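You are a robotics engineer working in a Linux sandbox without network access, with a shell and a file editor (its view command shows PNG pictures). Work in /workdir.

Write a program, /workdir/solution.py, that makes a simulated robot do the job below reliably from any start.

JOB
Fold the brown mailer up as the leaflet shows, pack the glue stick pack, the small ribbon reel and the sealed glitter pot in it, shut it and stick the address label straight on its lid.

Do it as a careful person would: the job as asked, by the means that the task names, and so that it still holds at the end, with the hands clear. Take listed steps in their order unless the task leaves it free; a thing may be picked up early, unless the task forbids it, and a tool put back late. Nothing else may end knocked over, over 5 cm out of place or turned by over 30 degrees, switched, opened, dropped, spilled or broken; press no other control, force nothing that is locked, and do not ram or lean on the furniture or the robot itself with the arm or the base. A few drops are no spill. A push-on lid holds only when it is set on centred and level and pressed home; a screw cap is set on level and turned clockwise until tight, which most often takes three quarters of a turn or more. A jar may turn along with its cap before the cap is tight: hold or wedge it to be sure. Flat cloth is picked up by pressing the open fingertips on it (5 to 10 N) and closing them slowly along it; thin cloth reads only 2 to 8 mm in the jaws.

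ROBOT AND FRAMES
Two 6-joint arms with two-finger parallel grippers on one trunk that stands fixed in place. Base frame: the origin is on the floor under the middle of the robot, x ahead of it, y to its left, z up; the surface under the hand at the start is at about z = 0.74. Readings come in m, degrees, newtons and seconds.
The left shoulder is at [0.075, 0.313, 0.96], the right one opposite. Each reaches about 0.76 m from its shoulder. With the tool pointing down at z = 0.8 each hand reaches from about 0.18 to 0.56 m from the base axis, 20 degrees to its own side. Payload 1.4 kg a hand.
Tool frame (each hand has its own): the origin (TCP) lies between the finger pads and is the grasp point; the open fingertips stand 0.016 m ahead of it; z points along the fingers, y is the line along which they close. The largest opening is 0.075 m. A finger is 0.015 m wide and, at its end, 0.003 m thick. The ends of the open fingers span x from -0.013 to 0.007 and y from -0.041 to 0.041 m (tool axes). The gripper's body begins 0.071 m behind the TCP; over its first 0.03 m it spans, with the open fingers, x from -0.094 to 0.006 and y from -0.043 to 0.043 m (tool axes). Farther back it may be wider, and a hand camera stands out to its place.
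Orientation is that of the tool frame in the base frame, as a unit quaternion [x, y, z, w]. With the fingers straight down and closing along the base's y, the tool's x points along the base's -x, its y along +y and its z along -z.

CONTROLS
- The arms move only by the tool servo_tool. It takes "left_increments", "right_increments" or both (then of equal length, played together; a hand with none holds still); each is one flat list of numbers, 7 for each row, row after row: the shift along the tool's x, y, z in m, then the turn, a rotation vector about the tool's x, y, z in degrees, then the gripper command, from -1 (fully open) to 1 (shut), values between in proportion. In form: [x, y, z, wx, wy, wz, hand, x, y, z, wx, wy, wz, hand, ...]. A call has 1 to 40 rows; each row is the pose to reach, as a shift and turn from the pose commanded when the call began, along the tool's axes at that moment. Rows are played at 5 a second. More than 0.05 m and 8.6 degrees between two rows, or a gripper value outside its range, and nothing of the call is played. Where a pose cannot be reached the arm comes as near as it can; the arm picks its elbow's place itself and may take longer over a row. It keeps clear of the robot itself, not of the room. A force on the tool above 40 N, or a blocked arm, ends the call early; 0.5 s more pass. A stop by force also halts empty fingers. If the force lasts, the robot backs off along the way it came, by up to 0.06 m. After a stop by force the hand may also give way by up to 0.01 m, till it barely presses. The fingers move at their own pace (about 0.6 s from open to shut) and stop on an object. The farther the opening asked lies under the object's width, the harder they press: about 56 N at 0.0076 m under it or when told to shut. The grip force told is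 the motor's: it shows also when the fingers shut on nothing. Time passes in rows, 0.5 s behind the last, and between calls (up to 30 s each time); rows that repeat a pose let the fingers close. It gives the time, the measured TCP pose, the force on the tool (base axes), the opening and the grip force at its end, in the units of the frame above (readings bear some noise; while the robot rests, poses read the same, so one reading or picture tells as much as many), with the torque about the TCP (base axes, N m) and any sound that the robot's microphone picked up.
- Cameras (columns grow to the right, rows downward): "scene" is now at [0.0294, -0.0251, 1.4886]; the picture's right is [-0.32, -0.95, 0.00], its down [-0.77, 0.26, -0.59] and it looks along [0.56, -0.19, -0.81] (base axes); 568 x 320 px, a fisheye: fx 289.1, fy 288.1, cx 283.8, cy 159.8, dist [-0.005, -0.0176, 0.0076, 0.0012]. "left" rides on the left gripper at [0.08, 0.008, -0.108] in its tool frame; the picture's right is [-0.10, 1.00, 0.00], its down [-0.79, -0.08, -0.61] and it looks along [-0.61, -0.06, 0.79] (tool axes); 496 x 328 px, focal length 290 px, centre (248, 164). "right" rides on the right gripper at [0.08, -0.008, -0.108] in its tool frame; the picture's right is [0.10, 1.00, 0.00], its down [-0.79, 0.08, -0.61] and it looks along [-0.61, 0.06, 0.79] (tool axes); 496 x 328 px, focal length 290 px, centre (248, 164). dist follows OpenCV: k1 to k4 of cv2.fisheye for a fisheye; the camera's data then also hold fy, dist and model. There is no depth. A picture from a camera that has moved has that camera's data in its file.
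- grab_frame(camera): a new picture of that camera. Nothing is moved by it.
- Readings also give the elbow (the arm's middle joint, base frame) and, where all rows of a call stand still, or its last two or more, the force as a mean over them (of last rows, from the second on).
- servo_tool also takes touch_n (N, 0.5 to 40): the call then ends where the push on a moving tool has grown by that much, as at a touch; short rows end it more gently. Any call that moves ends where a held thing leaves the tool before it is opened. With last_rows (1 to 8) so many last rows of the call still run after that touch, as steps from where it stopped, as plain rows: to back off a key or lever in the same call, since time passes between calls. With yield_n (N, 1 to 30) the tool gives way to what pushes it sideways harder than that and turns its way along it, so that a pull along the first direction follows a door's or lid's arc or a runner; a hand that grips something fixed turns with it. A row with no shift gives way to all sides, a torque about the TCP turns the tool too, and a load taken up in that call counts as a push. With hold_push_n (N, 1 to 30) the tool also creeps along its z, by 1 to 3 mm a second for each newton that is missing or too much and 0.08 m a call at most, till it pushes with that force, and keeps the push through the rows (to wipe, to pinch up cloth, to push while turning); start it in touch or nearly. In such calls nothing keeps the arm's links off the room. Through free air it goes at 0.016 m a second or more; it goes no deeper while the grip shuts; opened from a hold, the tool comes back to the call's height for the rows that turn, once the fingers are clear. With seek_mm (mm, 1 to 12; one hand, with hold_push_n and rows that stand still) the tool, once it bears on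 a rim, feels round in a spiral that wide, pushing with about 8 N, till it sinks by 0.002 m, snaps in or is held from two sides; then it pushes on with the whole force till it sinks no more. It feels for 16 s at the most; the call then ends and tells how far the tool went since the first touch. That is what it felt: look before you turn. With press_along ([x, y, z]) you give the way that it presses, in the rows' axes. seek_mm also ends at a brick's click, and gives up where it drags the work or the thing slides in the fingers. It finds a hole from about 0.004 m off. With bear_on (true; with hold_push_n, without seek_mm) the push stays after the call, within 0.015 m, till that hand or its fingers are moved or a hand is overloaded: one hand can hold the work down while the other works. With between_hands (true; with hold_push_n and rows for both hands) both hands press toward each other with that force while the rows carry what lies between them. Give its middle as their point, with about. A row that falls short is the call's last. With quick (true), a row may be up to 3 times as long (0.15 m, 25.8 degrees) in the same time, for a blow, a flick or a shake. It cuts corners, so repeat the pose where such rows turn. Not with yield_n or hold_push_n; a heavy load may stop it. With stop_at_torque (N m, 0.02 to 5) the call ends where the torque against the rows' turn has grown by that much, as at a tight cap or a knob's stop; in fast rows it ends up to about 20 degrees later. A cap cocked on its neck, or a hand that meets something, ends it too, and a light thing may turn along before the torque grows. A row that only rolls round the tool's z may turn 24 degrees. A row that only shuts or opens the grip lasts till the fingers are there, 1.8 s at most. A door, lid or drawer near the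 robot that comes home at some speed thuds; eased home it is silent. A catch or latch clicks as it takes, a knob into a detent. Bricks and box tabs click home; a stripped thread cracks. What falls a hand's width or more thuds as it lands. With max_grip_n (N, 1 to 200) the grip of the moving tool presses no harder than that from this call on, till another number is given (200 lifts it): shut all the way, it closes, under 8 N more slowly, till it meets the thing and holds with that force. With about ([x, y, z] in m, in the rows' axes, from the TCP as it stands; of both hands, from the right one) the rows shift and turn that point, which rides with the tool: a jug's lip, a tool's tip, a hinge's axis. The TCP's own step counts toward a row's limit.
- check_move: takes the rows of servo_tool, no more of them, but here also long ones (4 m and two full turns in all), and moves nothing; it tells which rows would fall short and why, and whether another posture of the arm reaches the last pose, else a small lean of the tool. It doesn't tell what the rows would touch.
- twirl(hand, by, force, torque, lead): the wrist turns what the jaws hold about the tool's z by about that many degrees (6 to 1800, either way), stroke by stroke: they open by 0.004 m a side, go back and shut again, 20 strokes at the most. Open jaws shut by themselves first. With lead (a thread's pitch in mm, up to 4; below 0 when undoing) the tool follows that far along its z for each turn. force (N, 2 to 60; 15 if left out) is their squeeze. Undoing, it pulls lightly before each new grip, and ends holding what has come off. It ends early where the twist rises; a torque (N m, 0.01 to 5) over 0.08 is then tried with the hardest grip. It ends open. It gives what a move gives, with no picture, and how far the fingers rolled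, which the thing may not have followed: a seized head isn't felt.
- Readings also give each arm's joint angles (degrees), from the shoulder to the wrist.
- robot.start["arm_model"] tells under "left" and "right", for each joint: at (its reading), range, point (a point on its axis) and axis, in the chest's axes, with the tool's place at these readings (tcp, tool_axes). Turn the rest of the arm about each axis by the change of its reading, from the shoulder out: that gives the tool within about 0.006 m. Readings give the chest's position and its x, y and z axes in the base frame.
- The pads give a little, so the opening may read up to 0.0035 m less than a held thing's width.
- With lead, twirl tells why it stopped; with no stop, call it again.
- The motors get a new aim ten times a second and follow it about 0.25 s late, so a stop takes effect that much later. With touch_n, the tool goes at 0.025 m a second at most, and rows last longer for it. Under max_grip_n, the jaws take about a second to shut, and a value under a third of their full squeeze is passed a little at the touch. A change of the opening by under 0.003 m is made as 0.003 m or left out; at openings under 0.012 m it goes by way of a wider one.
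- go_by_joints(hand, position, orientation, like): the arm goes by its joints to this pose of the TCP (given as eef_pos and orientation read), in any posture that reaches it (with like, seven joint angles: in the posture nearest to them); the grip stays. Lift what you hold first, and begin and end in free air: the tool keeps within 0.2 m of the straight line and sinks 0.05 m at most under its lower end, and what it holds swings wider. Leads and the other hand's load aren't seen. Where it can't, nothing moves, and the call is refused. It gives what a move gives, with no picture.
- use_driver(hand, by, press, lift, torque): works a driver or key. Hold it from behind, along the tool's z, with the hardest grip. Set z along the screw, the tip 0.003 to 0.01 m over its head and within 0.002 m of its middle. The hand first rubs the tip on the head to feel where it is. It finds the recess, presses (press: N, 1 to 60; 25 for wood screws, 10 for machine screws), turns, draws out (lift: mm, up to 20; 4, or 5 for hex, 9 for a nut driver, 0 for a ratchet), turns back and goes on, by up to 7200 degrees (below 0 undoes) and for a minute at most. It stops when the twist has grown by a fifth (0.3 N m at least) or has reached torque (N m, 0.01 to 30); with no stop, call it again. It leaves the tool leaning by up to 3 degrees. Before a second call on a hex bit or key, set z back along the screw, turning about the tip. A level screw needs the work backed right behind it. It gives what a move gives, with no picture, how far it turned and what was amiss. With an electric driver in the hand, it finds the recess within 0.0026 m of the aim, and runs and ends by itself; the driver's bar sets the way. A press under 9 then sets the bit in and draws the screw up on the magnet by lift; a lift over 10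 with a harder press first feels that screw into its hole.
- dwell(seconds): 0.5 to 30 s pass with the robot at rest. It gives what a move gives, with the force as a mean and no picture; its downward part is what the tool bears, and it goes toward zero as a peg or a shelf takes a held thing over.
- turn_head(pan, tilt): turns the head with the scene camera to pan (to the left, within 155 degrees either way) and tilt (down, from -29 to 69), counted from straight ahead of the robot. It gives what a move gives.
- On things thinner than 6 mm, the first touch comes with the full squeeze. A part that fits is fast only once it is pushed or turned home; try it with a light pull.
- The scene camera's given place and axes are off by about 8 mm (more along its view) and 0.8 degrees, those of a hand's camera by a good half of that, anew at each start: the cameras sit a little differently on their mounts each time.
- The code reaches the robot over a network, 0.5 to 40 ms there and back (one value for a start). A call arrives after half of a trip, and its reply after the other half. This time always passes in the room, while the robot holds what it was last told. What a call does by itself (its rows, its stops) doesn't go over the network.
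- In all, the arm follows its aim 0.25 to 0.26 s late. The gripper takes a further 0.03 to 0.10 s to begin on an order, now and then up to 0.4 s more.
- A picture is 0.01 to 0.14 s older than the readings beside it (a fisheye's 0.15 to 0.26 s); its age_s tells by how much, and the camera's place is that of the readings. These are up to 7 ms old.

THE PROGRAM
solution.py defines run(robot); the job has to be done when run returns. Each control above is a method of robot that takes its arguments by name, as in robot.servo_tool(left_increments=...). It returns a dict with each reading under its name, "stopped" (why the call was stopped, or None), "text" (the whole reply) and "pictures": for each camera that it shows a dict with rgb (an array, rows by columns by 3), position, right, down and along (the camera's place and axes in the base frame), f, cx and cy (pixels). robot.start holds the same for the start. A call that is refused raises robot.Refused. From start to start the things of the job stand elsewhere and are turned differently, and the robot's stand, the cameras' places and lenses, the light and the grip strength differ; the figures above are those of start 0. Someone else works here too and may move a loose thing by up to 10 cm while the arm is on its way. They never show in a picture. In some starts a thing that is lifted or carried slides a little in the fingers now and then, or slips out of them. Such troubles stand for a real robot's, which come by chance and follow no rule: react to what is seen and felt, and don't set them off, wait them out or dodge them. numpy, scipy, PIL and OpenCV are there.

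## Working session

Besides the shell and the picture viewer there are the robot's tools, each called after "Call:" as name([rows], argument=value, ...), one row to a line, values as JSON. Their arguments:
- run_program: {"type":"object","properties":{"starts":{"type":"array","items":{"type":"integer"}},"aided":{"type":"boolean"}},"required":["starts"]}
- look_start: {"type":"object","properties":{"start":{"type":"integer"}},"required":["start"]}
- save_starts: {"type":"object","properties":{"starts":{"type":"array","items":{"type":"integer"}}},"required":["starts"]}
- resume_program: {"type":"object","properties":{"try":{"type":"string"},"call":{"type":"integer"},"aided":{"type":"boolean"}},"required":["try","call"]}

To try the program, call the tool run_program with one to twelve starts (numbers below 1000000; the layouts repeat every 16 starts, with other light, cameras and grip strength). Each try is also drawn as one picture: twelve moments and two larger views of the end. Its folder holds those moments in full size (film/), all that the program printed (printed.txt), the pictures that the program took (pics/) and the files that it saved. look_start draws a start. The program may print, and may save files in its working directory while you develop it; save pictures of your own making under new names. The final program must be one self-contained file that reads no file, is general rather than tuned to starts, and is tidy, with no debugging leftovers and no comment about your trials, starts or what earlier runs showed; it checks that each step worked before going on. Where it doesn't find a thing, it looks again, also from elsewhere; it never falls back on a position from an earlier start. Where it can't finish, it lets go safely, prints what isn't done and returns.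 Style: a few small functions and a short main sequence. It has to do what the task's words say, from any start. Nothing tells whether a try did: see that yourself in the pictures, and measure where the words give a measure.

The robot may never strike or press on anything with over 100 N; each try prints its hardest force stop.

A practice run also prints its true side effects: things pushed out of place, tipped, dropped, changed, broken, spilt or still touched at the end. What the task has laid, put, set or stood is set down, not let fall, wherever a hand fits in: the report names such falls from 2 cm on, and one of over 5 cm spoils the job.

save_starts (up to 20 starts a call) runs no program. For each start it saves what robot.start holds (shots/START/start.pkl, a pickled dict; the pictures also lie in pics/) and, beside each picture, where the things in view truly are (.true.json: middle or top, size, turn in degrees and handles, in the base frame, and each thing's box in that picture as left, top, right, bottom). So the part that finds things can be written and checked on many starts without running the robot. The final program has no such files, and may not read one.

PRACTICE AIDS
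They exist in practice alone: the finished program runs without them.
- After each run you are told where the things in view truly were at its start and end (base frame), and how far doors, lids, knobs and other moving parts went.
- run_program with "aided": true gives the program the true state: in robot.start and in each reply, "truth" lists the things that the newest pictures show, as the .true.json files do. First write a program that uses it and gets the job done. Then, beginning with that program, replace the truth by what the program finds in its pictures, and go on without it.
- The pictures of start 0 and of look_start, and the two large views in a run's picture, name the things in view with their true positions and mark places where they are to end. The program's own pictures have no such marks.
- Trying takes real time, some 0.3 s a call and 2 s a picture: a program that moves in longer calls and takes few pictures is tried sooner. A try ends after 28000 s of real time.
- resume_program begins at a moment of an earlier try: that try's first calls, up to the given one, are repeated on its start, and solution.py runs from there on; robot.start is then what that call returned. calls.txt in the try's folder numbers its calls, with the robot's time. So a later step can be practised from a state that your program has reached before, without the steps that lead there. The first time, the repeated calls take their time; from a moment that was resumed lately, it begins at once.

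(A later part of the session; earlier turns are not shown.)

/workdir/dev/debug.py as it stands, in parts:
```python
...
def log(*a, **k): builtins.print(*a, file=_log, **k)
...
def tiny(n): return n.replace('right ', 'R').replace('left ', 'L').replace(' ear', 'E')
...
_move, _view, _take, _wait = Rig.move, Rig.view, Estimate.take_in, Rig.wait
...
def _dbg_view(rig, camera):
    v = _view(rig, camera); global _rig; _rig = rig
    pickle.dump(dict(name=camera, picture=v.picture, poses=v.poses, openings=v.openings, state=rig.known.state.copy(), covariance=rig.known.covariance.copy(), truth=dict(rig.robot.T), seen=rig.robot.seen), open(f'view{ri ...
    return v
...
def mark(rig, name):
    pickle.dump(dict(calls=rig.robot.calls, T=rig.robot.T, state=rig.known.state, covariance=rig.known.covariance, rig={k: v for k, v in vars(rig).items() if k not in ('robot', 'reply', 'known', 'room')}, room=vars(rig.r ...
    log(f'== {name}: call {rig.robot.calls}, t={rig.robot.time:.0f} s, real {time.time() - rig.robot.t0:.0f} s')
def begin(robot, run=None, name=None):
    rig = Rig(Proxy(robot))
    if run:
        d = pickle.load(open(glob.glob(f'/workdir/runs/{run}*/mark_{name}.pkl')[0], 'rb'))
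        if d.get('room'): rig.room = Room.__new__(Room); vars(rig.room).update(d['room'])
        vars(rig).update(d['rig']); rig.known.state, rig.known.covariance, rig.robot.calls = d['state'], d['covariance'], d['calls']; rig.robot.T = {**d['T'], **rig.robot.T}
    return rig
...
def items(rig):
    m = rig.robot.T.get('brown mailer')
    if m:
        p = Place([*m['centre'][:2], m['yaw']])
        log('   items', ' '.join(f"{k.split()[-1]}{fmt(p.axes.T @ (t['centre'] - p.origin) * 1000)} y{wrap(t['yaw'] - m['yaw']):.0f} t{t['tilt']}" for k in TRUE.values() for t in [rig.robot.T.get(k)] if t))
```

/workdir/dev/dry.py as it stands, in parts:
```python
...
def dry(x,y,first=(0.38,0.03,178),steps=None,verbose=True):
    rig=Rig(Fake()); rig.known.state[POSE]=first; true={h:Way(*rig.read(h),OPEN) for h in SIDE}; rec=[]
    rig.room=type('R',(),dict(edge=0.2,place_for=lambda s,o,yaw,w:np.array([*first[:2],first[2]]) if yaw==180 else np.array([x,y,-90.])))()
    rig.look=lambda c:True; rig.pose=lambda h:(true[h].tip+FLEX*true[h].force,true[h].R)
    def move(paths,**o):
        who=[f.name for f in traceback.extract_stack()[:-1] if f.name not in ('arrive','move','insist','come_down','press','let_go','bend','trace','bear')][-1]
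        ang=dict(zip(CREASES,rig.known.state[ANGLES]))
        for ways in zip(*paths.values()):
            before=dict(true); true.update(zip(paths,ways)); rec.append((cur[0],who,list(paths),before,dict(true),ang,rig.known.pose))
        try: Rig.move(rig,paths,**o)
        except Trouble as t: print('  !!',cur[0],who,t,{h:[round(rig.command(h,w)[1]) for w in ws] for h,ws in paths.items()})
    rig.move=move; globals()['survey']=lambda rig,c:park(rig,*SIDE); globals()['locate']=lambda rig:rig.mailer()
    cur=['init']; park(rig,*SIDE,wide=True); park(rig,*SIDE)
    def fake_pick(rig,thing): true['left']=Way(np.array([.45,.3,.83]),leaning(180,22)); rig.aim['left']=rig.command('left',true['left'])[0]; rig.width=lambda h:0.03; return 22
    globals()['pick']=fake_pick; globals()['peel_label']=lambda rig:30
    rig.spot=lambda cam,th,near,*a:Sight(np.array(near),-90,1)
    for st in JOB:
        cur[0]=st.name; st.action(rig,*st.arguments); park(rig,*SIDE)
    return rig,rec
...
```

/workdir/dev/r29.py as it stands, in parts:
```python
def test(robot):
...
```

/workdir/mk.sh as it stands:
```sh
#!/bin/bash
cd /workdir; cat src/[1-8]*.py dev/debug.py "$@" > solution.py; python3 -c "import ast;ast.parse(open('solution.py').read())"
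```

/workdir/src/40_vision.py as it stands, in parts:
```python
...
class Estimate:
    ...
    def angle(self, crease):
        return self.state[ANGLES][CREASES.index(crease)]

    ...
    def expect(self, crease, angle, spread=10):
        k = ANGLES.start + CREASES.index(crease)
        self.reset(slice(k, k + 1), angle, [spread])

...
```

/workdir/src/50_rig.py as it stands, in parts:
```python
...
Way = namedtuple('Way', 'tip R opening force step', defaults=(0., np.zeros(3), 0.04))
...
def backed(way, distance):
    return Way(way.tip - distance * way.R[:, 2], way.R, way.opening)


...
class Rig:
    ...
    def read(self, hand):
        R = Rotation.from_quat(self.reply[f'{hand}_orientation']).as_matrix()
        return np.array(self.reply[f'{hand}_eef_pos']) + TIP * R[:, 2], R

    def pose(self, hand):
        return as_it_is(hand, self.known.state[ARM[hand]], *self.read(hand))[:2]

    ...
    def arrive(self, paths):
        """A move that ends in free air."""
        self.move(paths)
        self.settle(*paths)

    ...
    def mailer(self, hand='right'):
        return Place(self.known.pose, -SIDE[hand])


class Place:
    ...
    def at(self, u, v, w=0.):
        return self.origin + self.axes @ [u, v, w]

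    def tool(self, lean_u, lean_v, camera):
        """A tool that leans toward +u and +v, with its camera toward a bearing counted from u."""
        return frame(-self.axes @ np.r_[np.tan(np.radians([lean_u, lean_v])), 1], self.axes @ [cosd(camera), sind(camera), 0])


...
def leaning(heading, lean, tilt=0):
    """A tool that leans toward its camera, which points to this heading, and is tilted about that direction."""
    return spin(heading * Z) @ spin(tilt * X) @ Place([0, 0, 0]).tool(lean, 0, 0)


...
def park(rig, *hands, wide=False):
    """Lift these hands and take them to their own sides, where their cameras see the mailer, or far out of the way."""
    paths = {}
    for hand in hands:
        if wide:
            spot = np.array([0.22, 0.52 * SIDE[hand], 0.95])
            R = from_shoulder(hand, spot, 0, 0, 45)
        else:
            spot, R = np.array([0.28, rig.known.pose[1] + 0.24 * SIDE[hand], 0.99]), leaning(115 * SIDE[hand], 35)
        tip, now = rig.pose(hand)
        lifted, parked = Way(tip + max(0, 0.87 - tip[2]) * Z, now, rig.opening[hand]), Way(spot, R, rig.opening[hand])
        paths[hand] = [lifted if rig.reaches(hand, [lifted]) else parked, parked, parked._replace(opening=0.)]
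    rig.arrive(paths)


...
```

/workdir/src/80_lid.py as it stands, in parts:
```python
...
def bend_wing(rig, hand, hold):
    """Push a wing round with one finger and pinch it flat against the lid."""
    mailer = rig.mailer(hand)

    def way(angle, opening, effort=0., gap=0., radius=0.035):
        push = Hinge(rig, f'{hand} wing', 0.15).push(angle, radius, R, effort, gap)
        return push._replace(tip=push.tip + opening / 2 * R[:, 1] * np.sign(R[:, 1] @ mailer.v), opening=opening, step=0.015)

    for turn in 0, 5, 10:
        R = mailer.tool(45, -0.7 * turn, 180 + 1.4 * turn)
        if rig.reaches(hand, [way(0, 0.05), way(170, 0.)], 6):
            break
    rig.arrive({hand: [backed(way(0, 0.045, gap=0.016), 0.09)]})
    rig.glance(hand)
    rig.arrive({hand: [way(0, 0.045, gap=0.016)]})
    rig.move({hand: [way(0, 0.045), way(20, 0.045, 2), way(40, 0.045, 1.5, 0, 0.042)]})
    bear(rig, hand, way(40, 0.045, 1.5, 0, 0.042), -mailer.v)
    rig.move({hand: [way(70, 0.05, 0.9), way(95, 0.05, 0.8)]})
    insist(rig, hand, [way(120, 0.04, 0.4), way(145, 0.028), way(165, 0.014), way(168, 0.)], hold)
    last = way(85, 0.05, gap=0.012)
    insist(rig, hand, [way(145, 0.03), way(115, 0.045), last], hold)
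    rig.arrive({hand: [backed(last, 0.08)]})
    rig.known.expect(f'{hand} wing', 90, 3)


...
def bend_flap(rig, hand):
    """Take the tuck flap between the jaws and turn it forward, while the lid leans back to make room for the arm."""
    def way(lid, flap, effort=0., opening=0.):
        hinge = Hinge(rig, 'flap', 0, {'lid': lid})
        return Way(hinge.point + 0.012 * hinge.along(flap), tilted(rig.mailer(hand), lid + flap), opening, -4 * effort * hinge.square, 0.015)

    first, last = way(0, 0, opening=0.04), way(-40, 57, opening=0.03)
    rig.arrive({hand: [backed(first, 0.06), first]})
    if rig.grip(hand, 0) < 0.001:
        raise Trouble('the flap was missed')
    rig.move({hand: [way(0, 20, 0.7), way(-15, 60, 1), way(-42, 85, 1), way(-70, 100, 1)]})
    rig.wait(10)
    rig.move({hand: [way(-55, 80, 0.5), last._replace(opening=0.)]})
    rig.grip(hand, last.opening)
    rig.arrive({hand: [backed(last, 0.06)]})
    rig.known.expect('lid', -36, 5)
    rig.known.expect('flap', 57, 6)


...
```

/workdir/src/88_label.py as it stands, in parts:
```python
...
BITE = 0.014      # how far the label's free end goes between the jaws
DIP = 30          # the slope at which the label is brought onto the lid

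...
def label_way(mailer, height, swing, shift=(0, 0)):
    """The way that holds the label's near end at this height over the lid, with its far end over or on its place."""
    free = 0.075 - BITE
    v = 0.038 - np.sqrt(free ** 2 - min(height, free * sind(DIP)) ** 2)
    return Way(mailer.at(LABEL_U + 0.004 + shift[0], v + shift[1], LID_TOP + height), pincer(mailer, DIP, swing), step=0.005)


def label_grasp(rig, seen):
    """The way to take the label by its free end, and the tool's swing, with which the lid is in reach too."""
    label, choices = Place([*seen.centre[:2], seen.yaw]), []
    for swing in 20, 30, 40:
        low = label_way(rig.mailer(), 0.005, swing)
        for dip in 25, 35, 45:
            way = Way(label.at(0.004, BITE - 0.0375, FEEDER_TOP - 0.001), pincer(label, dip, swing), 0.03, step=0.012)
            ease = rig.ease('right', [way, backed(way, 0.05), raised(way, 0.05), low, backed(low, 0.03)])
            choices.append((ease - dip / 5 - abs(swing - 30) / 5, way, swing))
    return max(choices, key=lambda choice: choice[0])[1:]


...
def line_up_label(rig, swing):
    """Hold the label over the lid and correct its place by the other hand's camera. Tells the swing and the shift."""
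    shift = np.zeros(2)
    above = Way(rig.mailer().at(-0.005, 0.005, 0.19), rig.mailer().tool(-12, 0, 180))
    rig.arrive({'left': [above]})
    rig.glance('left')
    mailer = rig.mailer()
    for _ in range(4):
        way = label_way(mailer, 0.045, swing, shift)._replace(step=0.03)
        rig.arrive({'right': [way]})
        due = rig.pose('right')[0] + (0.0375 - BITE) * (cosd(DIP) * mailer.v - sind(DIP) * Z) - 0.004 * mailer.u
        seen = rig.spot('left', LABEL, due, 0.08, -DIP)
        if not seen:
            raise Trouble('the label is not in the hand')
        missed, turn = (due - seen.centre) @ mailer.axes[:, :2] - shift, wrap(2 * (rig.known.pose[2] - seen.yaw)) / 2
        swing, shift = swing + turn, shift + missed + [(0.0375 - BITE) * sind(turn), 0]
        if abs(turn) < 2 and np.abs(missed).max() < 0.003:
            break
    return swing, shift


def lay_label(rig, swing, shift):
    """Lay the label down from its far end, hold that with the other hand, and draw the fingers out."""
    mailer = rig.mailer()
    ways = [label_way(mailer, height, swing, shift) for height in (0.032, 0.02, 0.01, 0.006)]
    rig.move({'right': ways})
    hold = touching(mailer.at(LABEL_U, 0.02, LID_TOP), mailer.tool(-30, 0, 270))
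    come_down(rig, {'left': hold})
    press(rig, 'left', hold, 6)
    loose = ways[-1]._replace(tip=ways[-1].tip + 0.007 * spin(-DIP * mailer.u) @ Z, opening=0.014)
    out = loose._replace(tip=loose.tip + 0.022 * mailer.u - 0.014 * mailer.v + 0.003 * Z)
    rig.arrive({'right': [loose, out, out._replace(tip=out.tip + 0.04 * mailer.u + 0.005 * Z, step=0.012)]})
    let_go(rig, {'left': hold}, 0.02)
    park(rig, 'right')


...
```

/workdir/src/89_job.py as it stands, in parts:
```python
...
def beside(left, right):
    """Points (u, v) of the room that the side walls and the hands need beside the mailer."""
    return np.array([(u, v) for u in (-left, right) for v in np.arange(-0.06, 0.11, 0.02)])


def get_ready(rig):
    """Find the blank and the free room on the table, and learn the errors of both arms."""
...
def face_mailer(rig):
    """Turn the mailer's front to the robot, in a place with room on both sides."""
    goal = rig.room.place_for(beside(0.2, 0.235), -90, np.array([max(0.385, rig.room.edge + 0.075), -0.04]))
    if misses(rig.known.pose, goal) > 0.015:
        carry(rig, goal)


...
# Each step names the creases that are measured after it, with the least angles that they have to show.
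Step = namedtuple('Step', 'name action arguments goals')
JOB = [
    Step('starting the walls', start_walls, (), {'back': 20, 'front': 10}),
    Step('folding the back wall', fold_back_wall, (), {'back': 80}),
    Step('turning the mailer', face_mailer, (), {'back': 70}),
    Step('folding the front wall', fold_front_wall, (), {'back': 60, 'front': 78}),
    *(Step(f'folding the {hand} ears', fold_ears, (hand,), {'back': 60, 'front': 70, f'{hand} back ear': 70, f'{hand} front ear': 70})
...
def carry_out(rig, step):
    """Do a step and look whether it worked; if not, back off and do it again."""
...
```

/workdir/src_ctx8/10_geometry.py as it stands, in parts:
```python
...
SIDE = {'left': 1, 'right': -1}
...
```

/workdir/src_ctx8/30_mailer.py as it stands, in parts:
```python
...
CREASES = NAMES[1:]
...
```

```bash
cd /workdir && df -h . | tail -1; du -sh runs; free -g | head -2; python3 - <<'E'
def sub(p, a, b):
    s=open(p).read(); assert s.count(a)==1,(p,a,s.count(a)); open(p,'w').write(s.replace(a,b))
B='src/88_label.py'
sub(B,"DIP = 30  ","DIP = 40  ")
sub(B,"for swing in 20, 30, 40:","for swing in 24, 31, 38:")
sub(B,"abs(swing - 30) / 5","abs(swing - 31) / 5")
sub(B,"low, backed(low, 0.03)])","low])")
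sub(B,"Way(rig.mailer().at(-0.005, 0.005, 0.19), rig.mailer().tool(-12, 0, 180))","Way(rig.mailer().at(-0.02, -0.015, 0.18), rig.mailer().tool(-25, -15, 150))")
sub(B,"label_way(mailer, 0.045, swing, shift)","label_way(mailer, 0.055, swing, shift)")
sub(B,"for height in (0.032, 0.02, 0.01, 0.006)]","for height in (0.04, 0.03, 0.02, 0.012, 0.007)]")
sub('src/50_rig.py',"spot, R = np.array([0.28, rig.known.pose[1] + 0.24 * SIDE[hand], 0.99]), leaning(115 * SIDE[hand], 35)","spot = np.array([0.27, np.clip(rig.known.pose[1], -0.1, 0.03) + 0.23 * SIDE[hand], 0.99])\n            R = leaning(125 * SIDE[hand], 35)")
sub('src/80_lid.py',"rig.arrive({hand: [backed(last, 0.06)]})\n    rig.known.expect('lid', -36","rig.arrive({hand: [backed(last, 0.08)]})\n    rig.known.expect('lid', -36")
sub('src/89_job.py',"beside(0.2, 0.235)","beside(0.205, 0.24)")
sub('src/89_job.py',"    for _ in range(4):\n        try:\n            if trouble","    for _ in range(TRIES):\n        try:\n            if trouble")
sub('src/89_job.py',"Step = namedtuple","TRIES = 4\nStep = namedtuple")
D='dev/debug.py'
s=open(D).read()
s+='''
CHEAT = True
_survey = survey
def survey(rig, creases):
    before = {c: rig.known.angle(c) for c in creases}; t0 = time.process_time()
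    _survey(rig, creases); T = rig.robot.T
    log(f'{rig.robot.calls} SURVEY', ' '.join(f"{tiny(c)} {before[c]:.0f}>{rig.known.angle(c):.0f}/{T.get(c, {}).get('now', np.nan):.0f}" for c in creases), f'cpu{time.process_time() - t0:.1f}')
    pickle.dump(dict(creases=list(creases), before=before), open(f'survey{rig.robot.calls:04d}.pkl', 'wb'))
    if CHEAT:
        for c in CREASES:
            if 'now' in T.get(c, {}) and abs(T[c]['now'] - rig.known.angle(c)) > 8 and c in creases: log('   CHEAT', c); rig.known.expect(c, T[c]['now'], 2)
_retreat = retreat
def retreat(rig):
    import sys
    log('   TROUBLE', sys._getframe(1).f_locals.get('trouble')); _retreat(rig)
def go(robot, run=None, first=0, last=99):
    rig = begin(robot, run, f's{first}') if run else begin(robot)
    if not run: get_ready(rig); log('edge', rig.room.edge); mark(rig, 's0')
    for k, step in list(enumerate(JOB))[first:last]:
        log('--', k, step.name); carry_out(rig, step); mark(rig, f's{k + 1}')
        if 'pack' in step.name or 'label' in step.name: items(rig)
    log('ALL DONE')
'''
s=s.replace("    if (rig.robot.calls","    if (rig.robot.calls")
s=s.replace("v = _view(rig, camera); global _rig; _rig = rig","t = dict(rig.robot.T); v = _view(rig, camera); global _rig; _rig = rig")
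open(D,'w').write(s)
open('dev/full.py','w').write("TRIES = 2\ndef test(robot): go(robot)\n")
E
sed -i 's/lambda rig:30/lambda rig:35/' dev/dry.py; python3 dev/dry.py 0.385 -0.12 | grep -v "^rolling"; python3 dev/dry.py 0.385 0.02 | grep -v "^rolling"; ./mk.sh dev/full.py
```

```text
/dev/vda        252G  2.1G   80G   3% /
707M	runs
               total        used        free      shared  buff/cache   available
Mem:               3           0           3           0           0           3
time 667.0 calls 254
turning the mailer | park right r:joint=11 r:flap=15 r:stand=45
folding the front wall | nudge right r:joint=11 r:stand=45 r:flap=51
folding the front wall | park right r:joint=11 r:stand=45 r:Rwing=72
folding the left ears | hold_base right r:joint=11 r:stand=45 r:lid=61
folding the left ears | park right r:joint=11 r:stand=45 r:lid=69
folding the right ears | bend_ear right r:joint=11 r:Rwing=42 r:stand=45
folding the right ears | park right r:joint=11 r:stand=45 r:Rwing=91
starting the right wall | start_side right r:joint=11 r:stand=45 r:RfrontE=58
starting the right wall | park right r:joint=11 r:stand=45 r:RfrontE=87
starting the left wall | start_side right r:joint=11 r:stand=45 r:front=47
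starting the left wall | park right r:joint=11 r:stand=45 r:flap=59
folding the right wing | bend_wing right r:joint=4 r:stand=45 r:Rwing=62
folding the right wing | park right r:joint=11 r:stand=45 r:Rwing=74
folding the left wing | hold_middle right r:joint=11 r:stand=45 r:Rwing=55
folding the left wing | park right r:joint=11 r:stand=45 r:Rwing=55
folding the tuck flap | bend_flap right r:joint=11 r:flap=15 r:stand=45
folding the tuck flap | park right r:joint=11 r:flap=22 r:stand=45
shutting the lid | tuck_flap right r:joint=11 r:flap=39 r:stand=45
shutting the lid | park right r:joint=11 r:stand=45 r:front=71
sticking the label on | line_up_label right r:joint=11 hands=34 r:stand=45
sticking the label on | park right r:joint=11 r:stand=45 r:Rtop=64
left [('start_side', (236, -51)), ('raise_side', (218, -33)), ('bend_ear', (195, 14)), ('crease_top', (171, -37)), ('roll_side', (147, -23))]
right [('bend_ear', (247, 93)), ('raise_side', (241, -43)), ('crease_top', (238, -37)), ('bend_front_wall', (237, 34)), ('park', (228, -79))]
time 657.6 calls 254
folding the front wall | park right r:joint=13 r:stand=45 r:Rwing=72
sticking the label on | line_up_label right r:joint=6 hands=34 r:stand=45
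sticking the label on | park right r:joint=12 r:stand=45 r:Rtop=64
left [('raise_side', (218, -33)), ('bend_ear', (195, 14)), ('crease_top', (171, -37)), ('start_side', (170, -53)), ('roll_side', (147, -23))]
right [('bend_ear', (247, 93)), ('raise_side', (241, -43)), ('crease_top', (238, -37)), ('bend_front_wall', (237, 34)), ('park', (228, -79))]
```

Call:
run_program(starts=[0,1,2,3,4,5,6,7,8,9,10,11], aided=true)

```text
start 0: the program ran to its end; ended at 506 s after 221 calls; force stops 0; side effects: none; picture: runs/093_start0/film.png
truly, at the start (base frame, m): brown mailer middle [0.37, -0.067, 0.741], turned -91.0 degrees; glue stick pack middle [0.353, 0.374, 0.761], turned 141.0 degrees; brown mailer inside top [0.374, -0.067, 0.743], turned -91.0 degrees; small ribbon reel middle [0.579, 0.309, 0.76], turned 126.0 degrees; sealed glitter pot middle [0.491, 0.235, 0.765], turned 174.0 degrees; brown mailer front wall middle [0.292, -0.066, 0.741], turned to 0.0 degrees (shut 90.0, open 0.0); brown mailer left front ear middle [0.295, 0.041, 0.741], turned to -0.0 degrees (shut 90.0, open 0.0); brown mailer right front ear middle [0.293, -0.173, 0.741], turned to -0.0 degrees (shut 90.0, open 0.0); brown mailer left outer wall middle [0.371, 0.048, 0.741], turned to -0.0 degrees (shut 90.0, open 0.0); brown mailer right outer wall middle [0.369, -0.182, 0.741], turned to -0.0 degrees (shut 90.0, open 0.0); brown mailer left wall top middle [0.372, 0.078, 0.741], turned to -0.0 degrees (shut 90.0, open 0.0); brown mailer right wall top middle [0.369, -0.212, 0.741], turned to -0.0 degrees (shut 90.0, open 0.0); brown mailer back wall middle [0.448, -0.068, 0.741], turned to -0.0 degrees (shut 90.0, open 0.0); brown mailer left inner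 wall middle [0.372, 0.107, 0.741], turned to -0.0 degrees (shut 90.0, open 0.0); brown mailer right inner wall middle [0.368, -0.241, 0.741], turned to -0.0 degrees (shut 90.0, open 0.0); brown mailer left back ear middle [0.448, 0.04, 0.741], turned to 0.0 degrees (shut 90.0, open 0.0)
truly, at the end (base frame, m): brown mailer middle [0.389, -0.043, 0.741], turned -91.0 degrees; glue stick pack middle [0.353, 0.374, 0.761], turned 141.0 degrees; brown mailer inside top [0.393, -0.043, 0.743], turned -91.0 degrees; small ribbon reel middle [0.579, 0.309, 0.76], turned 126.0 degrees; sealed glitter pot middle [0.491, 0.235, 0.765], turned 174.0 degrees; address label middle [0.452, -0.401, 0.815], turned -60.0 degrees; label feeder middle [0.491, -0.378, 0.777], turned -60.0 degrees; order parts board middle [0.44, 0.296, 0.746], turned -90.0 degrees; brown mailer right wall top middle [0.386, -0.178, 0.772], turned to 36.4 degrees (shut 90.0, open 0.0); brown mailer right inner wall middle [0.387, -0.163, 0.795], turned to 61.4 degrees (shut 90.0, open 0.0)
truly, parts that move: brown mailer front wall turns from 90 (shut) to 0 (open) degrees: 0 at the start, 0 to 145.7 on the way, 71.7 at the end; brown mailer left front ear turns from 90 (shut) to 0 (open) degrees: -0 at the start, -26.3 to 160.3 on the way, 84.7 at the end; brown mailer right front ear turns from 90 (shut) to 0 (open) degrees: -0 at the start, -26.3 to 161.2 on the way, 85.7 at the end; brown mailer left outer wall turns from 90 (shut) to 0 (open) degrees: -0 at the start, -0 to 12.3 on the way, 0.1 at the end; brown mailer right outer wall turns from 90 (shut) to 0 (open) degrees: -0 at the start, -0.1 to 67.5 on the way, 31.4 at the end; brown mailer left wall top turns from 90 (shut) to 0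 (open) degrees: -0 at the start, -0.1 to -0 on the way, -0.1 at the end; brown mailer right wall top turns from 90 (shut) to 0 (open) degrees: -0 at the start, -0 to 116.5 on the way, 36.4 at the end; brown mailer back wall turns from 90 (shut) to 0 (open) degrees: -0 at the start, -0 to 149.5 on the way, 72.8 at the end

start 1: the program ran to its end; ended at 413 s after 164 calls; force stops 0; side effects: order box front is still touched; order box right side is still touched; picture: runs/093_start1/film.png
truly, at the start (base frame, m): brown mailer middle [0.471, -0.197, 0.741], turned -123.0 degrees; glue stick pack middle [0.633, 0.179, 0.761], turned -46.0 degrees; brown mailer inside top [0.474, -0.199, 0.743], turned -123.0 degrees; small ribbon reel middle [0.413, 0.123, 0.76], turned -8.0 degrees; sealed glitter pot middle [0.549, 0.278, 0.765], turned -108.0 degrees; address label middle [0.565, -0.491, 0.815], turned -65.0 degrees; brown mailer right inner wall middle [0.375, -0.342, 0.741], turned to -0.0 degrees (shut 90.0, open 0.0); brown mailer right wall top middle [0.391, -0.318, 0.741], turned to -0.0 degrees (shut 90.0, open 0.0); brown mailer right outer wall middle [0.408, -0.293, 0.741], turned to -0.0 degrees (shut 90.0, open 0.0); brown mailer right front ear middle [0.348, -0.244, 0.741], turned to -0.0 degrees (shut 90.0, open 0.0); brown mailer right back ear middle [0.476, -0.328, 0.741], turned to 0.0 degrees (shut 90.0, open 0.0); brown mailer right lid wing middle [0.548, -0.362, 0.741], turned to 0.0 degrees (shut 90.0, open 0.0); order parts board middle [0.532, 0.213, 0.746], turned -91.0 degrees; label feeder middle [0.606, -0.472, 0.777], turned -65.0 degrees; brown mailer front wall middle [0.405, -0.154, 0.741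], turned to 0.0 degrees (shut 90.0, open 0.0)
truly, at the end (base frame, m): brown mailer middle [0.408, -0.135, 0.742], turned -91.0 degrees; glue stick pack middle [0.633, 0.179, 0.761], turned -47.0 degrees; brown mailer inside top [0.412, -0.135, 0.743], turned -91.0 degrees; small ribbon reel middle [0.421, 0.11, 0.752], turned -1.0 degrees; address label middle [0.565, -0.491, 0.815], turned -65.0 degrees; brown mailer right wall top middle [0.404, -0.279, 0.741], turned to 0.7 degrees (shut 90.0, open 0.0); brown mailer right outer wall middle [0.405, -0.249, 0.741], turned to -0.1 degrees (shut 90.0, open 0.0); brown mailer right front ear middle [0.377, -0.22, 0.766], turned to 87.5 degrees (shut 90.0, open 0.0); brown mailer right inner wall middle [0.403, -0.308, 0.742], turned to 0.0 degrees (shut 90.0, open 0.0); brown mailer left front ear middle [0.379, -0.039, 0.766], turned to 63.4 degrees (shut 90.0, open 0.0); brown mailer front wall middle [0.357, -0.133, 0.768], turned to 90.7 degrees (shut 90.0, open 0.0); brown mailer right back ear middle [0.438, -0.221, 0.769], turned to 88.1 degrees (shut 90.0, open 0.0); brown mailer left back ear middle [0.443, -0.051, 0.769], turned to 90.8 degrees (shut 90.0, open 0.0); brown mailer left outer wall middle [0.411, -0.02, 0.742], turned to 0.1 degrees (shut 90.0, open 0.0); brown mailer left wall top middle [0.412, 0.01, 0.742], turned to -0.0 degrees (shut 90.0, open 0.0); brown mailer back wall middle [0.463, -0.136, 0.768], turned to 82.5 degrees (shut 90.0, open 0.0)
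truly, parts that move: brown mailer right inner wall turns from 90 (shut) to 0 (open) degrees: -0 at the start, -0 to -0 on the way, 0 at the end; brown mailer right wall top turns from 90 (shut) to 0 (open) degrees: -0 at the start, -0 to 0.7 on the way, 0.7 at the end; brown mailer right outer wall turns from 90 (shut) to 0 (open) degrees: -0 at the start, -0.2 to 0.5 on the way, -0.1 at the end; brown mailer right front ear turns from 90 (shut) to 0 (open) degrees: -0 at the start, -25.3 to 154.5 on the way, 87.5 at the end; brown mailer right back ear turns from 90 (shut) to 0 (open) degrees: 0 at the start, -32.5 to 157.1 on the way, 88.1 at the end; brown mailer right lid wing turns from 90 (shut) to 0 (open) degrees: 0 at the start, 0 to 0.4 on the way, 0.3 at the end; brown mailer front wall turns from 90 (shut) to 0 (open) degrees: 0 at the start, 0 to 145.4 on the way, 90.7 at the end; brown mailer left front ear turns from 90 (shut) to 0 (open) degrees: -0 at the start, -25.3 to 158.2 on the way, 63.4 at the end

start 2: the program ran to its end; ended at 171 s after 83 calls; force stops 0; side effects: order box is still touched; picture: runs/093_start2/film.png
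truly, at the start (base frame, m): brown mailer middle [0.447, -0.11, 0.741], turned 163.0 degrees; glue stick pack middle [0.453, 0.117, 0.761], turned 0.0 degrees; brown mailer inside top [0.446, -0.114, 0.743], turned 163.0 degrees; small ribbon reel middle [0.348, 0.133, 0.764], turned 65.0 degrees; sealed glitter pot middle [0.504, 0.278, 0.76], turned 90.0 degrees; address label middle [0.395, -0.485, 0.815], turned -103.0 degrees; brown mailer right front ear middle [0.366, -0.006, 0.741], turned to -0.0 degrees (shut 90.0, open 0.0); brown mailer right lid wing middle [0.311, -0.231, 0.741], turned to 0.0 degrees (shut 90.0, open 0.0); brown mailer right back ear middle [0.322, -0.153, 0.741], turned to 0.0 degrees (shut 90.0, open 0.0); order parts board middle [0.436, 0.193, 0.746], turned -96.0 degrees; brown mailer lid middle [0.403, -0.258, 0.741], turned to -0.0 degrees (shut 90.0, open 0.0); brown mailer back wall middle [0.425, -0.185, 0.741], turned to -0.0 degrees (shut 90.0, open 0.0); brown mailer right inner wall middle [0.28, -0.061, 0.741], turned to -0.0 degrees (shut 90.0, open 0.0); brown mailer right outer wall middle [0.337, -0.077, 0.741], turned to -0.0 degrees (shut 90.0, open 0.0); brown mailer right wall top middle [0.308, -0.069, 0.741], turned to -0.0 degrees (shut 90.0, open 0.0); brown mailer tuck flap middle [0.382, -0.328, 0.741], turned to -0.0 degrees (shut 90.0, open 0.0)
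truly, at the end (base frame, m): brown mailer middle [0.414, -0.058, 0.741], turned 178.0 degrees; glue stick pack middle [0.455, 0.1, 0.755], turned -6.0 degrees; brown mailer inside top [0.414, -0.062, 0.743], turned 178.0 degrees; small ribbon reel middle [0.348, 0.133, 0.764], turned 65.0 degrees; sealed glitter pot middle [0.504, 0.278, 0.76], turned 90.0 degrees; address label middle [0.395, -0.485, 0.815], turned -103.0 degrees; brown mailer front wall middle [0.417, 0.018, 0.75], turned to 19.3 degrees (shut 90.0, open 0.0); brown mailer right front ear middle [0.31, 0.021, 0.75], turned to 0.0 degrees (shut 90.0, open 0.0); brown mailer left front ear middle [0.524, 0.013, 0.75], turned to 0.0 degrees (shut 90.0, open 0.0); brown mailer back wall middle [0.411, -0.133, 0.755], turned to 29.3 degrees (shut 90.0, open 0.0); brown mailer right outer wall middle [0.299, -0.054, 0.742], turned to 0.9 degrees (shut 90.0, open 0.0); brown mailer left outer wall middle [0.529, -0.062, 0.742], turned to 0.9 degrees (shut 90.0, open 0.0); brown mailer right wall top middle [0.269, -0.052, 0.742], turned to -0.0 degrees (shut 90.0, open 0.0); brown mailer left wall top middle [0.559, -0.064, 0.742], turned to -0.0 degrees (shut 90.0, open 0.0); brown mailer right back ear middle [0.304, -0.127, 0.754], turned to 0.2 degrees (shut 90.0, open 0.0); brown mailer left back ear middle [0.518, -0.135, 0.754], turned to 0.1 degrees (shut 90.0, open 0.0)
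truly, parts that move: brown mailer right front ear turns from 90 (shut) to 0 (open) degrees: -0 at the start, -0 to -0 on the way, 0 at the end; brown mailer right lid wing turns from 90 (shut) to 0 (open) degrees: 0 at the start, 0 to 0.3 on the way, 0.3 at the end; brown mailer right back ear turns from 90 (shut) to 0 (open) degrees: 0 at the start, 0 to 0.3 on the way, 0.2 at the end; brown mailer lid turns from 90 (shut) to 0 (open) degrees: -0 at the start, -0 to 0.4 on the way, 0.3 at the end; brown mailer back wall turns from 90 (shut) to 0 (open) degrees: -0 at the start, -0 to 62.5 on the way, 29.3 at the end; brown mailer right inner wall turns from 90 (shut) to 0 (open) degrees: -0 at the start, -0 to -0 on the way, -0 at the end; brown mailer right outer wall turns from 90 (shut) to 0 (open) degrees: -0 at the start, -0 to 2.5 on the way, 0.9 at the end; brown mailer right wall top turns from 90 (shut) to 0 (open) degrees: -0 at the start, -0 to -0 on the way, -0 at the end

start 3: the program ran to its end; ended at 207 s after 76 calls; force stops 1, the hardest at 40 N; side effects: order label feed is still touched; picture: runs/093_start3/film.png
truly, at the start (base frame, m): brown mailer middle [0.501, -0.127, 0.741], turned -15.0 degrees; glue stick pack middle [0.599, 0.298, 0.761], turned 120.0 degrees; brown mailer inside top [0.502, -0.123, 0.743], turned -15.0 degrees; small ribbon reel middle [0.427, 0.323, 0.764], turned -173.0 degrees; sealed glitter pot middle [0.367, 0.205, 0.765], turned -139.0 degrees; address label middle [0.436, -0.366, 0.815], turned -110.0 degrees; label feeder middle [0.479, -0.381, 0.777], turned -110.0 degrees; brown mailer left lid wing middle [0.448, 0.048, 0.741], turned to 0.0 degrees (shut 90.0,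 open 0.0); order parts board middle [0.482, 0.251, 0.746], turned -92.0 degrees; brown mailer left back ear middle [0.417, -0.025, 0.741], turned to 0.0 degrees (shut 90.0, open 0.0); brown mailer left inner wall middle [0.333, -0.082, 0.741], turned to -0.0 degrees (shut 90.0, open 0.0); brown mailer left wall top middle [0.361, -0.09, 0.741], turned to -0.0 degrees (shut 90.0, open 0.0); brown mailer left outer wall middle [0.39, -0.097, 0.741], turned to -0.0 degrees (shut 90.0, open 0.0); brown mailer tuck flap middle [0.559, 0.093, 0.741], turned to -0.0 degrees (shut 90.0, open 0.0); brown mailer lid middle [0.541, 0.023, 0.741], turned to -0.0 degrees (shut 90.0, open 0.0); brown mailer back wall middle [0.521, -0.051, 0.741], turned to -0.0 degrees (shut 90.0, open 0.0)
truly, at the end (base frame, m): brown mailer middle [0.523, -0.113, 0.742], turned -54.0 degrees; glue stick pack middle [0.599, 0.298, 0.761], turned 120.0 degrees; brown mailer inside top [0.526, -0.111, 0.743], turned -54.0 degrees; sealed glitter pot middle [0.367, 0.205, 0.765], turned -139.0 degrees; address label middle [0.436, -0.366, 0.815], turned -110.0 degrees; brown mailer right front ear middle [0.524, -0.245, 0.742], turned to 0.0 degrees (shut 90.0, open 0.0); brown mailer right wall top middle [0.608, -0.23, 0.742], turned to -0.0 degrees (shut 90.0, open 0.0); brown mailer right outer wall middle [0.591, -0.206, 0.742], turned to 0.0 degrees (shut 90.0, open 0.0); brown mailer right inner wall middle [0.626, -0.254, 0.742], turned to -0.0 degrees (shut 90.0, open 0.0); label feeder middle [0.479, -0.381, 0.777], turned -110.0 degrees; brown mailer front wall middle [0.46, -0.159, 0.742], turned to 0.1 degrees (shut 90.0, open 0.0); brown mailer right back ear middle [0.648, -0.154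, 0.742], turned to 0.0 degrees (shut 90.0, open 0.0); brown mailer back wall middle [0.586, -0.067, 0.742], turned to -0.1 degrees (shut 90.0, open 0.0); brown mailer right lid wing middle [0.705, -0.099, 0.742], turned to -0.0 degrees (shut 90.0, open 0.0); brown mailer left front ear middle [0.398, -0.072, 0.742], turned to 0.0 degrees (shut 90.0, open 0.0); brown mailer left outer wall middle [0.455, -0.021, 0.742], turned to 0.0 degrees (shut 90.0, open 0.0)
truly, parts that move: brown mailer left lid wing turns from 90 (shut) to 0 (open) degrees: 0 at the start, 0 to 0 on the way, 0 at the end; brown mailer left back ear turns from 90 (shut) to 0 (open) degrees: 0 at the start, 0 to 0 on the way, 0 at the end; brown mailer left inner wall turns from 90 (shut) to 0 (open) degrees: -0 at the start, -0 to -0 on the way, -0 at the end; brown mailer left wall top turns from 90 (shut) to 0 (open) degrees: -0 at the start, -0 to -0 on the way, -0 at the end; brown mailer left outer wall turns from 90 (shut) to 0 (open) degrees: -0 at the start, -0 to -0 on the way, 0 at the end; brown mailer tuck flap turns from 90 (shut) to 0 (open) degrees: -0 at the start, -0 to -0 on the way, -0 at the end; brown mailer lid turns from 90 (shut) to 0 (open) degrees: -0 at the start, -0 to 0.1 on the way, 0 at the end; brown mailer back wall turns from 90 (shut) to 0 (open) degrees: -0 at the start, -0.1 to -0 on the way, -0.1 at the end

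start 4: the program ran to its end; ended at 447 s after 168 calls; force stops 0; side effects: order box right side is still touched; picture: runs/093_start4/film.png
truly, at the start (base frame, m): brown mailer middle [0.392, -0.023, 0.741], turned 8.0 degrees; glue stick pack middle [0.285, 0.384, 0.761], turned 71.0 degrees; brown mailer inside top [0.392, -0.019, 0.743], turned 8.0 degrees; small ribbon reel middle [0.352, 0.276, 0.764], turned -121.0 degrees; sealed glitter pot middle [0.372, 0.421, 0.765], turned -106.0 degrees; address label middle [0.322, -0.377, 0.815], turned -59.0 degrees; brown mailer left outer wall middle [0.279, -0.039, 0.741], turned to -0.0 degrees (shut 90.0, open 0.0); brown mailer left wall top middle [0.249, -0.043, 0.741], turned to -0.0 degrees (shut 90.0, open 0.0); brown mailer left inner wall middle [0.22, -0.047, 0.741], turned to -0.0 degrees (shut 90.0, open 0.0); brown mailer left back ear middle [0.276, 0.038, 0.741], turned to 0.0 degrees (shut 90.0, open 0.0); brown mailer left front ear middle [0.297, -0.114, 0.741], turned to -0.0 degrees (shut 90.0, open 0.0); brown mailer tuck flap middle [0.361, 0.202, 0.741], turned to -0.0 degrees (shut 90.0, open 0.0); order parts board middle [0.388, 0.352, 0.746], turned -79.0 degrees; brown mailer back wall middle [0.382, 0.054, 0.741], turned to -0.0 degrees (shut 90.0, open 0.0); brown mailer front wall middle [0.403, -0.1, 0.741], turned to 0.0 degrees (shut 90.0, open 0.0); brown mailer left lid wing middle [0.276, 0.117, 0.741], turned to 0.0 degrees (shut 90.0, open 0.0)
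truly, at the end (base frame, m): brown mailer middle [0.387, -0.004, 0.742], turned -90.0 degrees; glue stick pack middle [0.285, 0.384, 0.761], turned 71.0 degrees; brown mailer inside top [0.391, -0.004, 0.743], turned -90.0 degrees; small ribbon reel middle [0.352, 0.276, 0.764], turned -121.0 degrees; sealed glitter pot middle [0.372, 0.421, 0.765], turned -106.0 degrees; address label middle [0.325, -0.374, 0.815], turned -62.0 degrees; brown mailer right wall top middle [0.388, -0.149, 0.741], turned to 0.6 degrees (shut 90.0, open 0.0); brown mailer right outer wall middle [0.387, -0.119, 0.741], turned to -0.1 degrees (shut 90.0, open 0.0); brown mailer right front ear middle [0.355, -0.091, 0.769], turned to 86.1 degrees (shut 90.0, open 0.0); brown mailer right inner wall middle [0.388, -0.178, 0.742], turned to -0.0 degrees (shut 90.0, open 0.0); brown mailer right back ear middle [0.419, -0.089, 0.769], turned to 90.0 degrees (shut 90.0, open 0.0); brown mailer left front ear middle [0.354, 0.083, 0.769], turned to 83.5 degrees (shut 90.0, open 0.0); brown mailer left lid wing middle [0.45, 0.092, 0.845], turned to 0.1 degrees (shut 90.0, open 0.0); brown mailer left back ear middle [0.418, 0.082, 0.769], turned to 86.9 degrees (shut 90.0, open 0.0); brown mailer left outer wall middle [0.386, 0.111, 0.742], turned to 0.1 degrees (shut 90.0, open 0.0); brown mailer left wall top middle [0.386, 0.141, 0.742], turned to -0.0 degrees (shut 90.0, open 0.0)
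truly, parts that move: brown mailer left outer wall turns from 90 (shut) to 0 (open) degrees: -0 at the start, -0 to 1.3 on the way, 0.1 at the end; brown mailer left wall top turns from 90 (shut) to 0 (open) degrees: -0 at the start, -0 to 0.1 on the way, -0 at the end; brown mailer left inner wall turns from 90 (shut) to 0 (open) degrees: -0 at the start, -0 to 0.2 on the way, 0 at the end; brown mailer left back ear turns from 90 (shut) to 0 (open) degrees: 0 at the start, -51.1 to 154.4 on the way, 86.9 at the end; brown mailer left front ear turns from 90 (shut) to 0 (open) degrees: -0 at the start, -27.1 to 163.7 on the way, 83.5 at the end; brown mailer tuck flap turns from 90 (shut) to 0 (open) degrees: -0 at the start, -3.1 to 0.8 on the way, 0.7 at the end; brown mailer back wall turns from 90 (shut) to 0 (open) degrees: -0 at the start, -0 to 152.6 on the way, 84.1 at the end; brown mailer front wall turns from 90 (shut) to 0 (open) degrees: 0 at the start, 0 to 146 on the way, 83.2 at the end

start 5: the program ran to its end; ended at 91 s after 48 calls; force stops 0; side effects: none; picture: runs/093_start5/film.png
truly, at the start (base frame, m): brown mailer middle [0.433, -0.063, 0.741], turned 133.0 degrees; glue stick pack middle [0.402, 0.225, 0.761], turned -56.0 degrees; brown mailer inside top [0.43, -0.065, 0.743], turned 133.0 degrees; small ribbon reel middle [0.309, 0.156, 0.761], turned -132.0 degrees; sealed glitter pot middle [0.333, 0.304, 0.765], turned -148.0 degrees; address label middle [0.361, -0.404, 0.815], turned -75.0 degrees; brown mailer lid middle [0.321, -0.168, 0.741], turned to -0.0 degrees (shut 90.0, open 0.0); brown mailer right lid wing middle [0.254, -0.099, 0.741], turned to 0.0 degrees (shut 90.0, open 0.0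); brown mailer right inner wall middle [0.314, 0.064, 0.741], turned to -0.0 degrees (shut 90.0, open 0.0); brown mailer back wall middle [0.376, -0.116, 0.741], turned to -0.0 degrees (shut 90.0, open 0.0); brown mailer tuck flap middle [0.268, -0.218, 0.741], turned to -0.0 degrees (shut 90.0, open 0.0); brown mailer right wall top middle [0.334, 0.043, 0.741], turned to -0.0 degrees (shut 90.0, open 0.0); brown mailer right back ear middle [0.304, -0.037, 0.741], turned to 0.0 degrees (shut 90.0, open 0.0); order parts board middle [0.359, 0.231, 0.746], turned -113.0 degrees; brown mailer right outer wall middle [0.355, 0.021, 0.741], turned to -0.0 degrees (shut 90.0, open 0.0); brown mailer right front ear middle [0.416, 0.068, 0.741], turned to -0.0 degrees (shut 90.0, open 0.0)
truly, at the end (base frame, m): brown mailer middle [0.368, -0.029, 0.742], turned 179.0 degrees; glue stick pack middle [0.402, 0.225, 0.761], turned -56.0 degrees; brown mailer inside top [0.368, -0.033, 0.743], turned 179.0 degrees; small ribbon reel middle [0.309, 0.156, 0.761], turned -132.0 degrees; sealed glitter pot middle [0.333, 0.304, 0.765], turned -148.0 degrees; address label middle [0.361, -0.404, 0.815], turned -75.0 degrees; label feeder middle [0.405, -0.391, 0.777], turned -75.0 degrees; brown mailer tuck flap middle [0.364, -0.256, 0.742], turned to -0.0 degrees (shut 90.0, open 0.0); order parts board middle [0.359, 0.231, 0.746], turned -113.0 degrees; brown mailer right lid wing middle [0.269, -0.182, 0.742], turned to 0.0 degrees (shut 90.0, open 0.0); brown mailer lid middle [0.365, -0.184, 0.742], turned to 0.0 degrees (shut 90.0, open 0.0)
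truly, parts that move: brown mailer lid turns from 90 (shut) to 0 (open) degrees: -0 at the start, -0 to -0 on the way, 0 at the end; brown mailer right lid wing turns from 90 (shut) to 0 (open) degrees: 0 at the start, 0 to 0 on the way, 0 at the end; brown mailer right inner wall turns from 90 (shut) to 0 (open) degrees: -0 at the start, -0 to -0 on the way, -0 at the end; brown mailer back wall turns from 90 (shut) to 0 (open) degrees: -0 at the start, -0 to 0.1 on the way, 0.1 at the end; brown mailer tuck flap turns from 90 (shut) to 0 (open) degrees: -0 at the start, -0 to -0 on the way, -0 at the end; brown mailer right wall top turns from 90 (shut) to 0 (open) degrees: -0 at the start, -0 to -0 on the way, -0 at the end; brown mailer right back ear turns from 90 (shut) to 0 (open) degrees: 0 at the start, 0 to 0 on the way, 0 at the end; brown mailer right outer wall turns from 90 (shut) to 0 (open) degrees: -0 at the start, -0 to -0 on the way, 0 at the end

start 6: the program ran to its end; ended at 442 s after 192 calls; force stops 1, the hardest at 40 N; side effects: order box right side is still touched; order box right inner is still touched; picture: runs/093_start6/film.png
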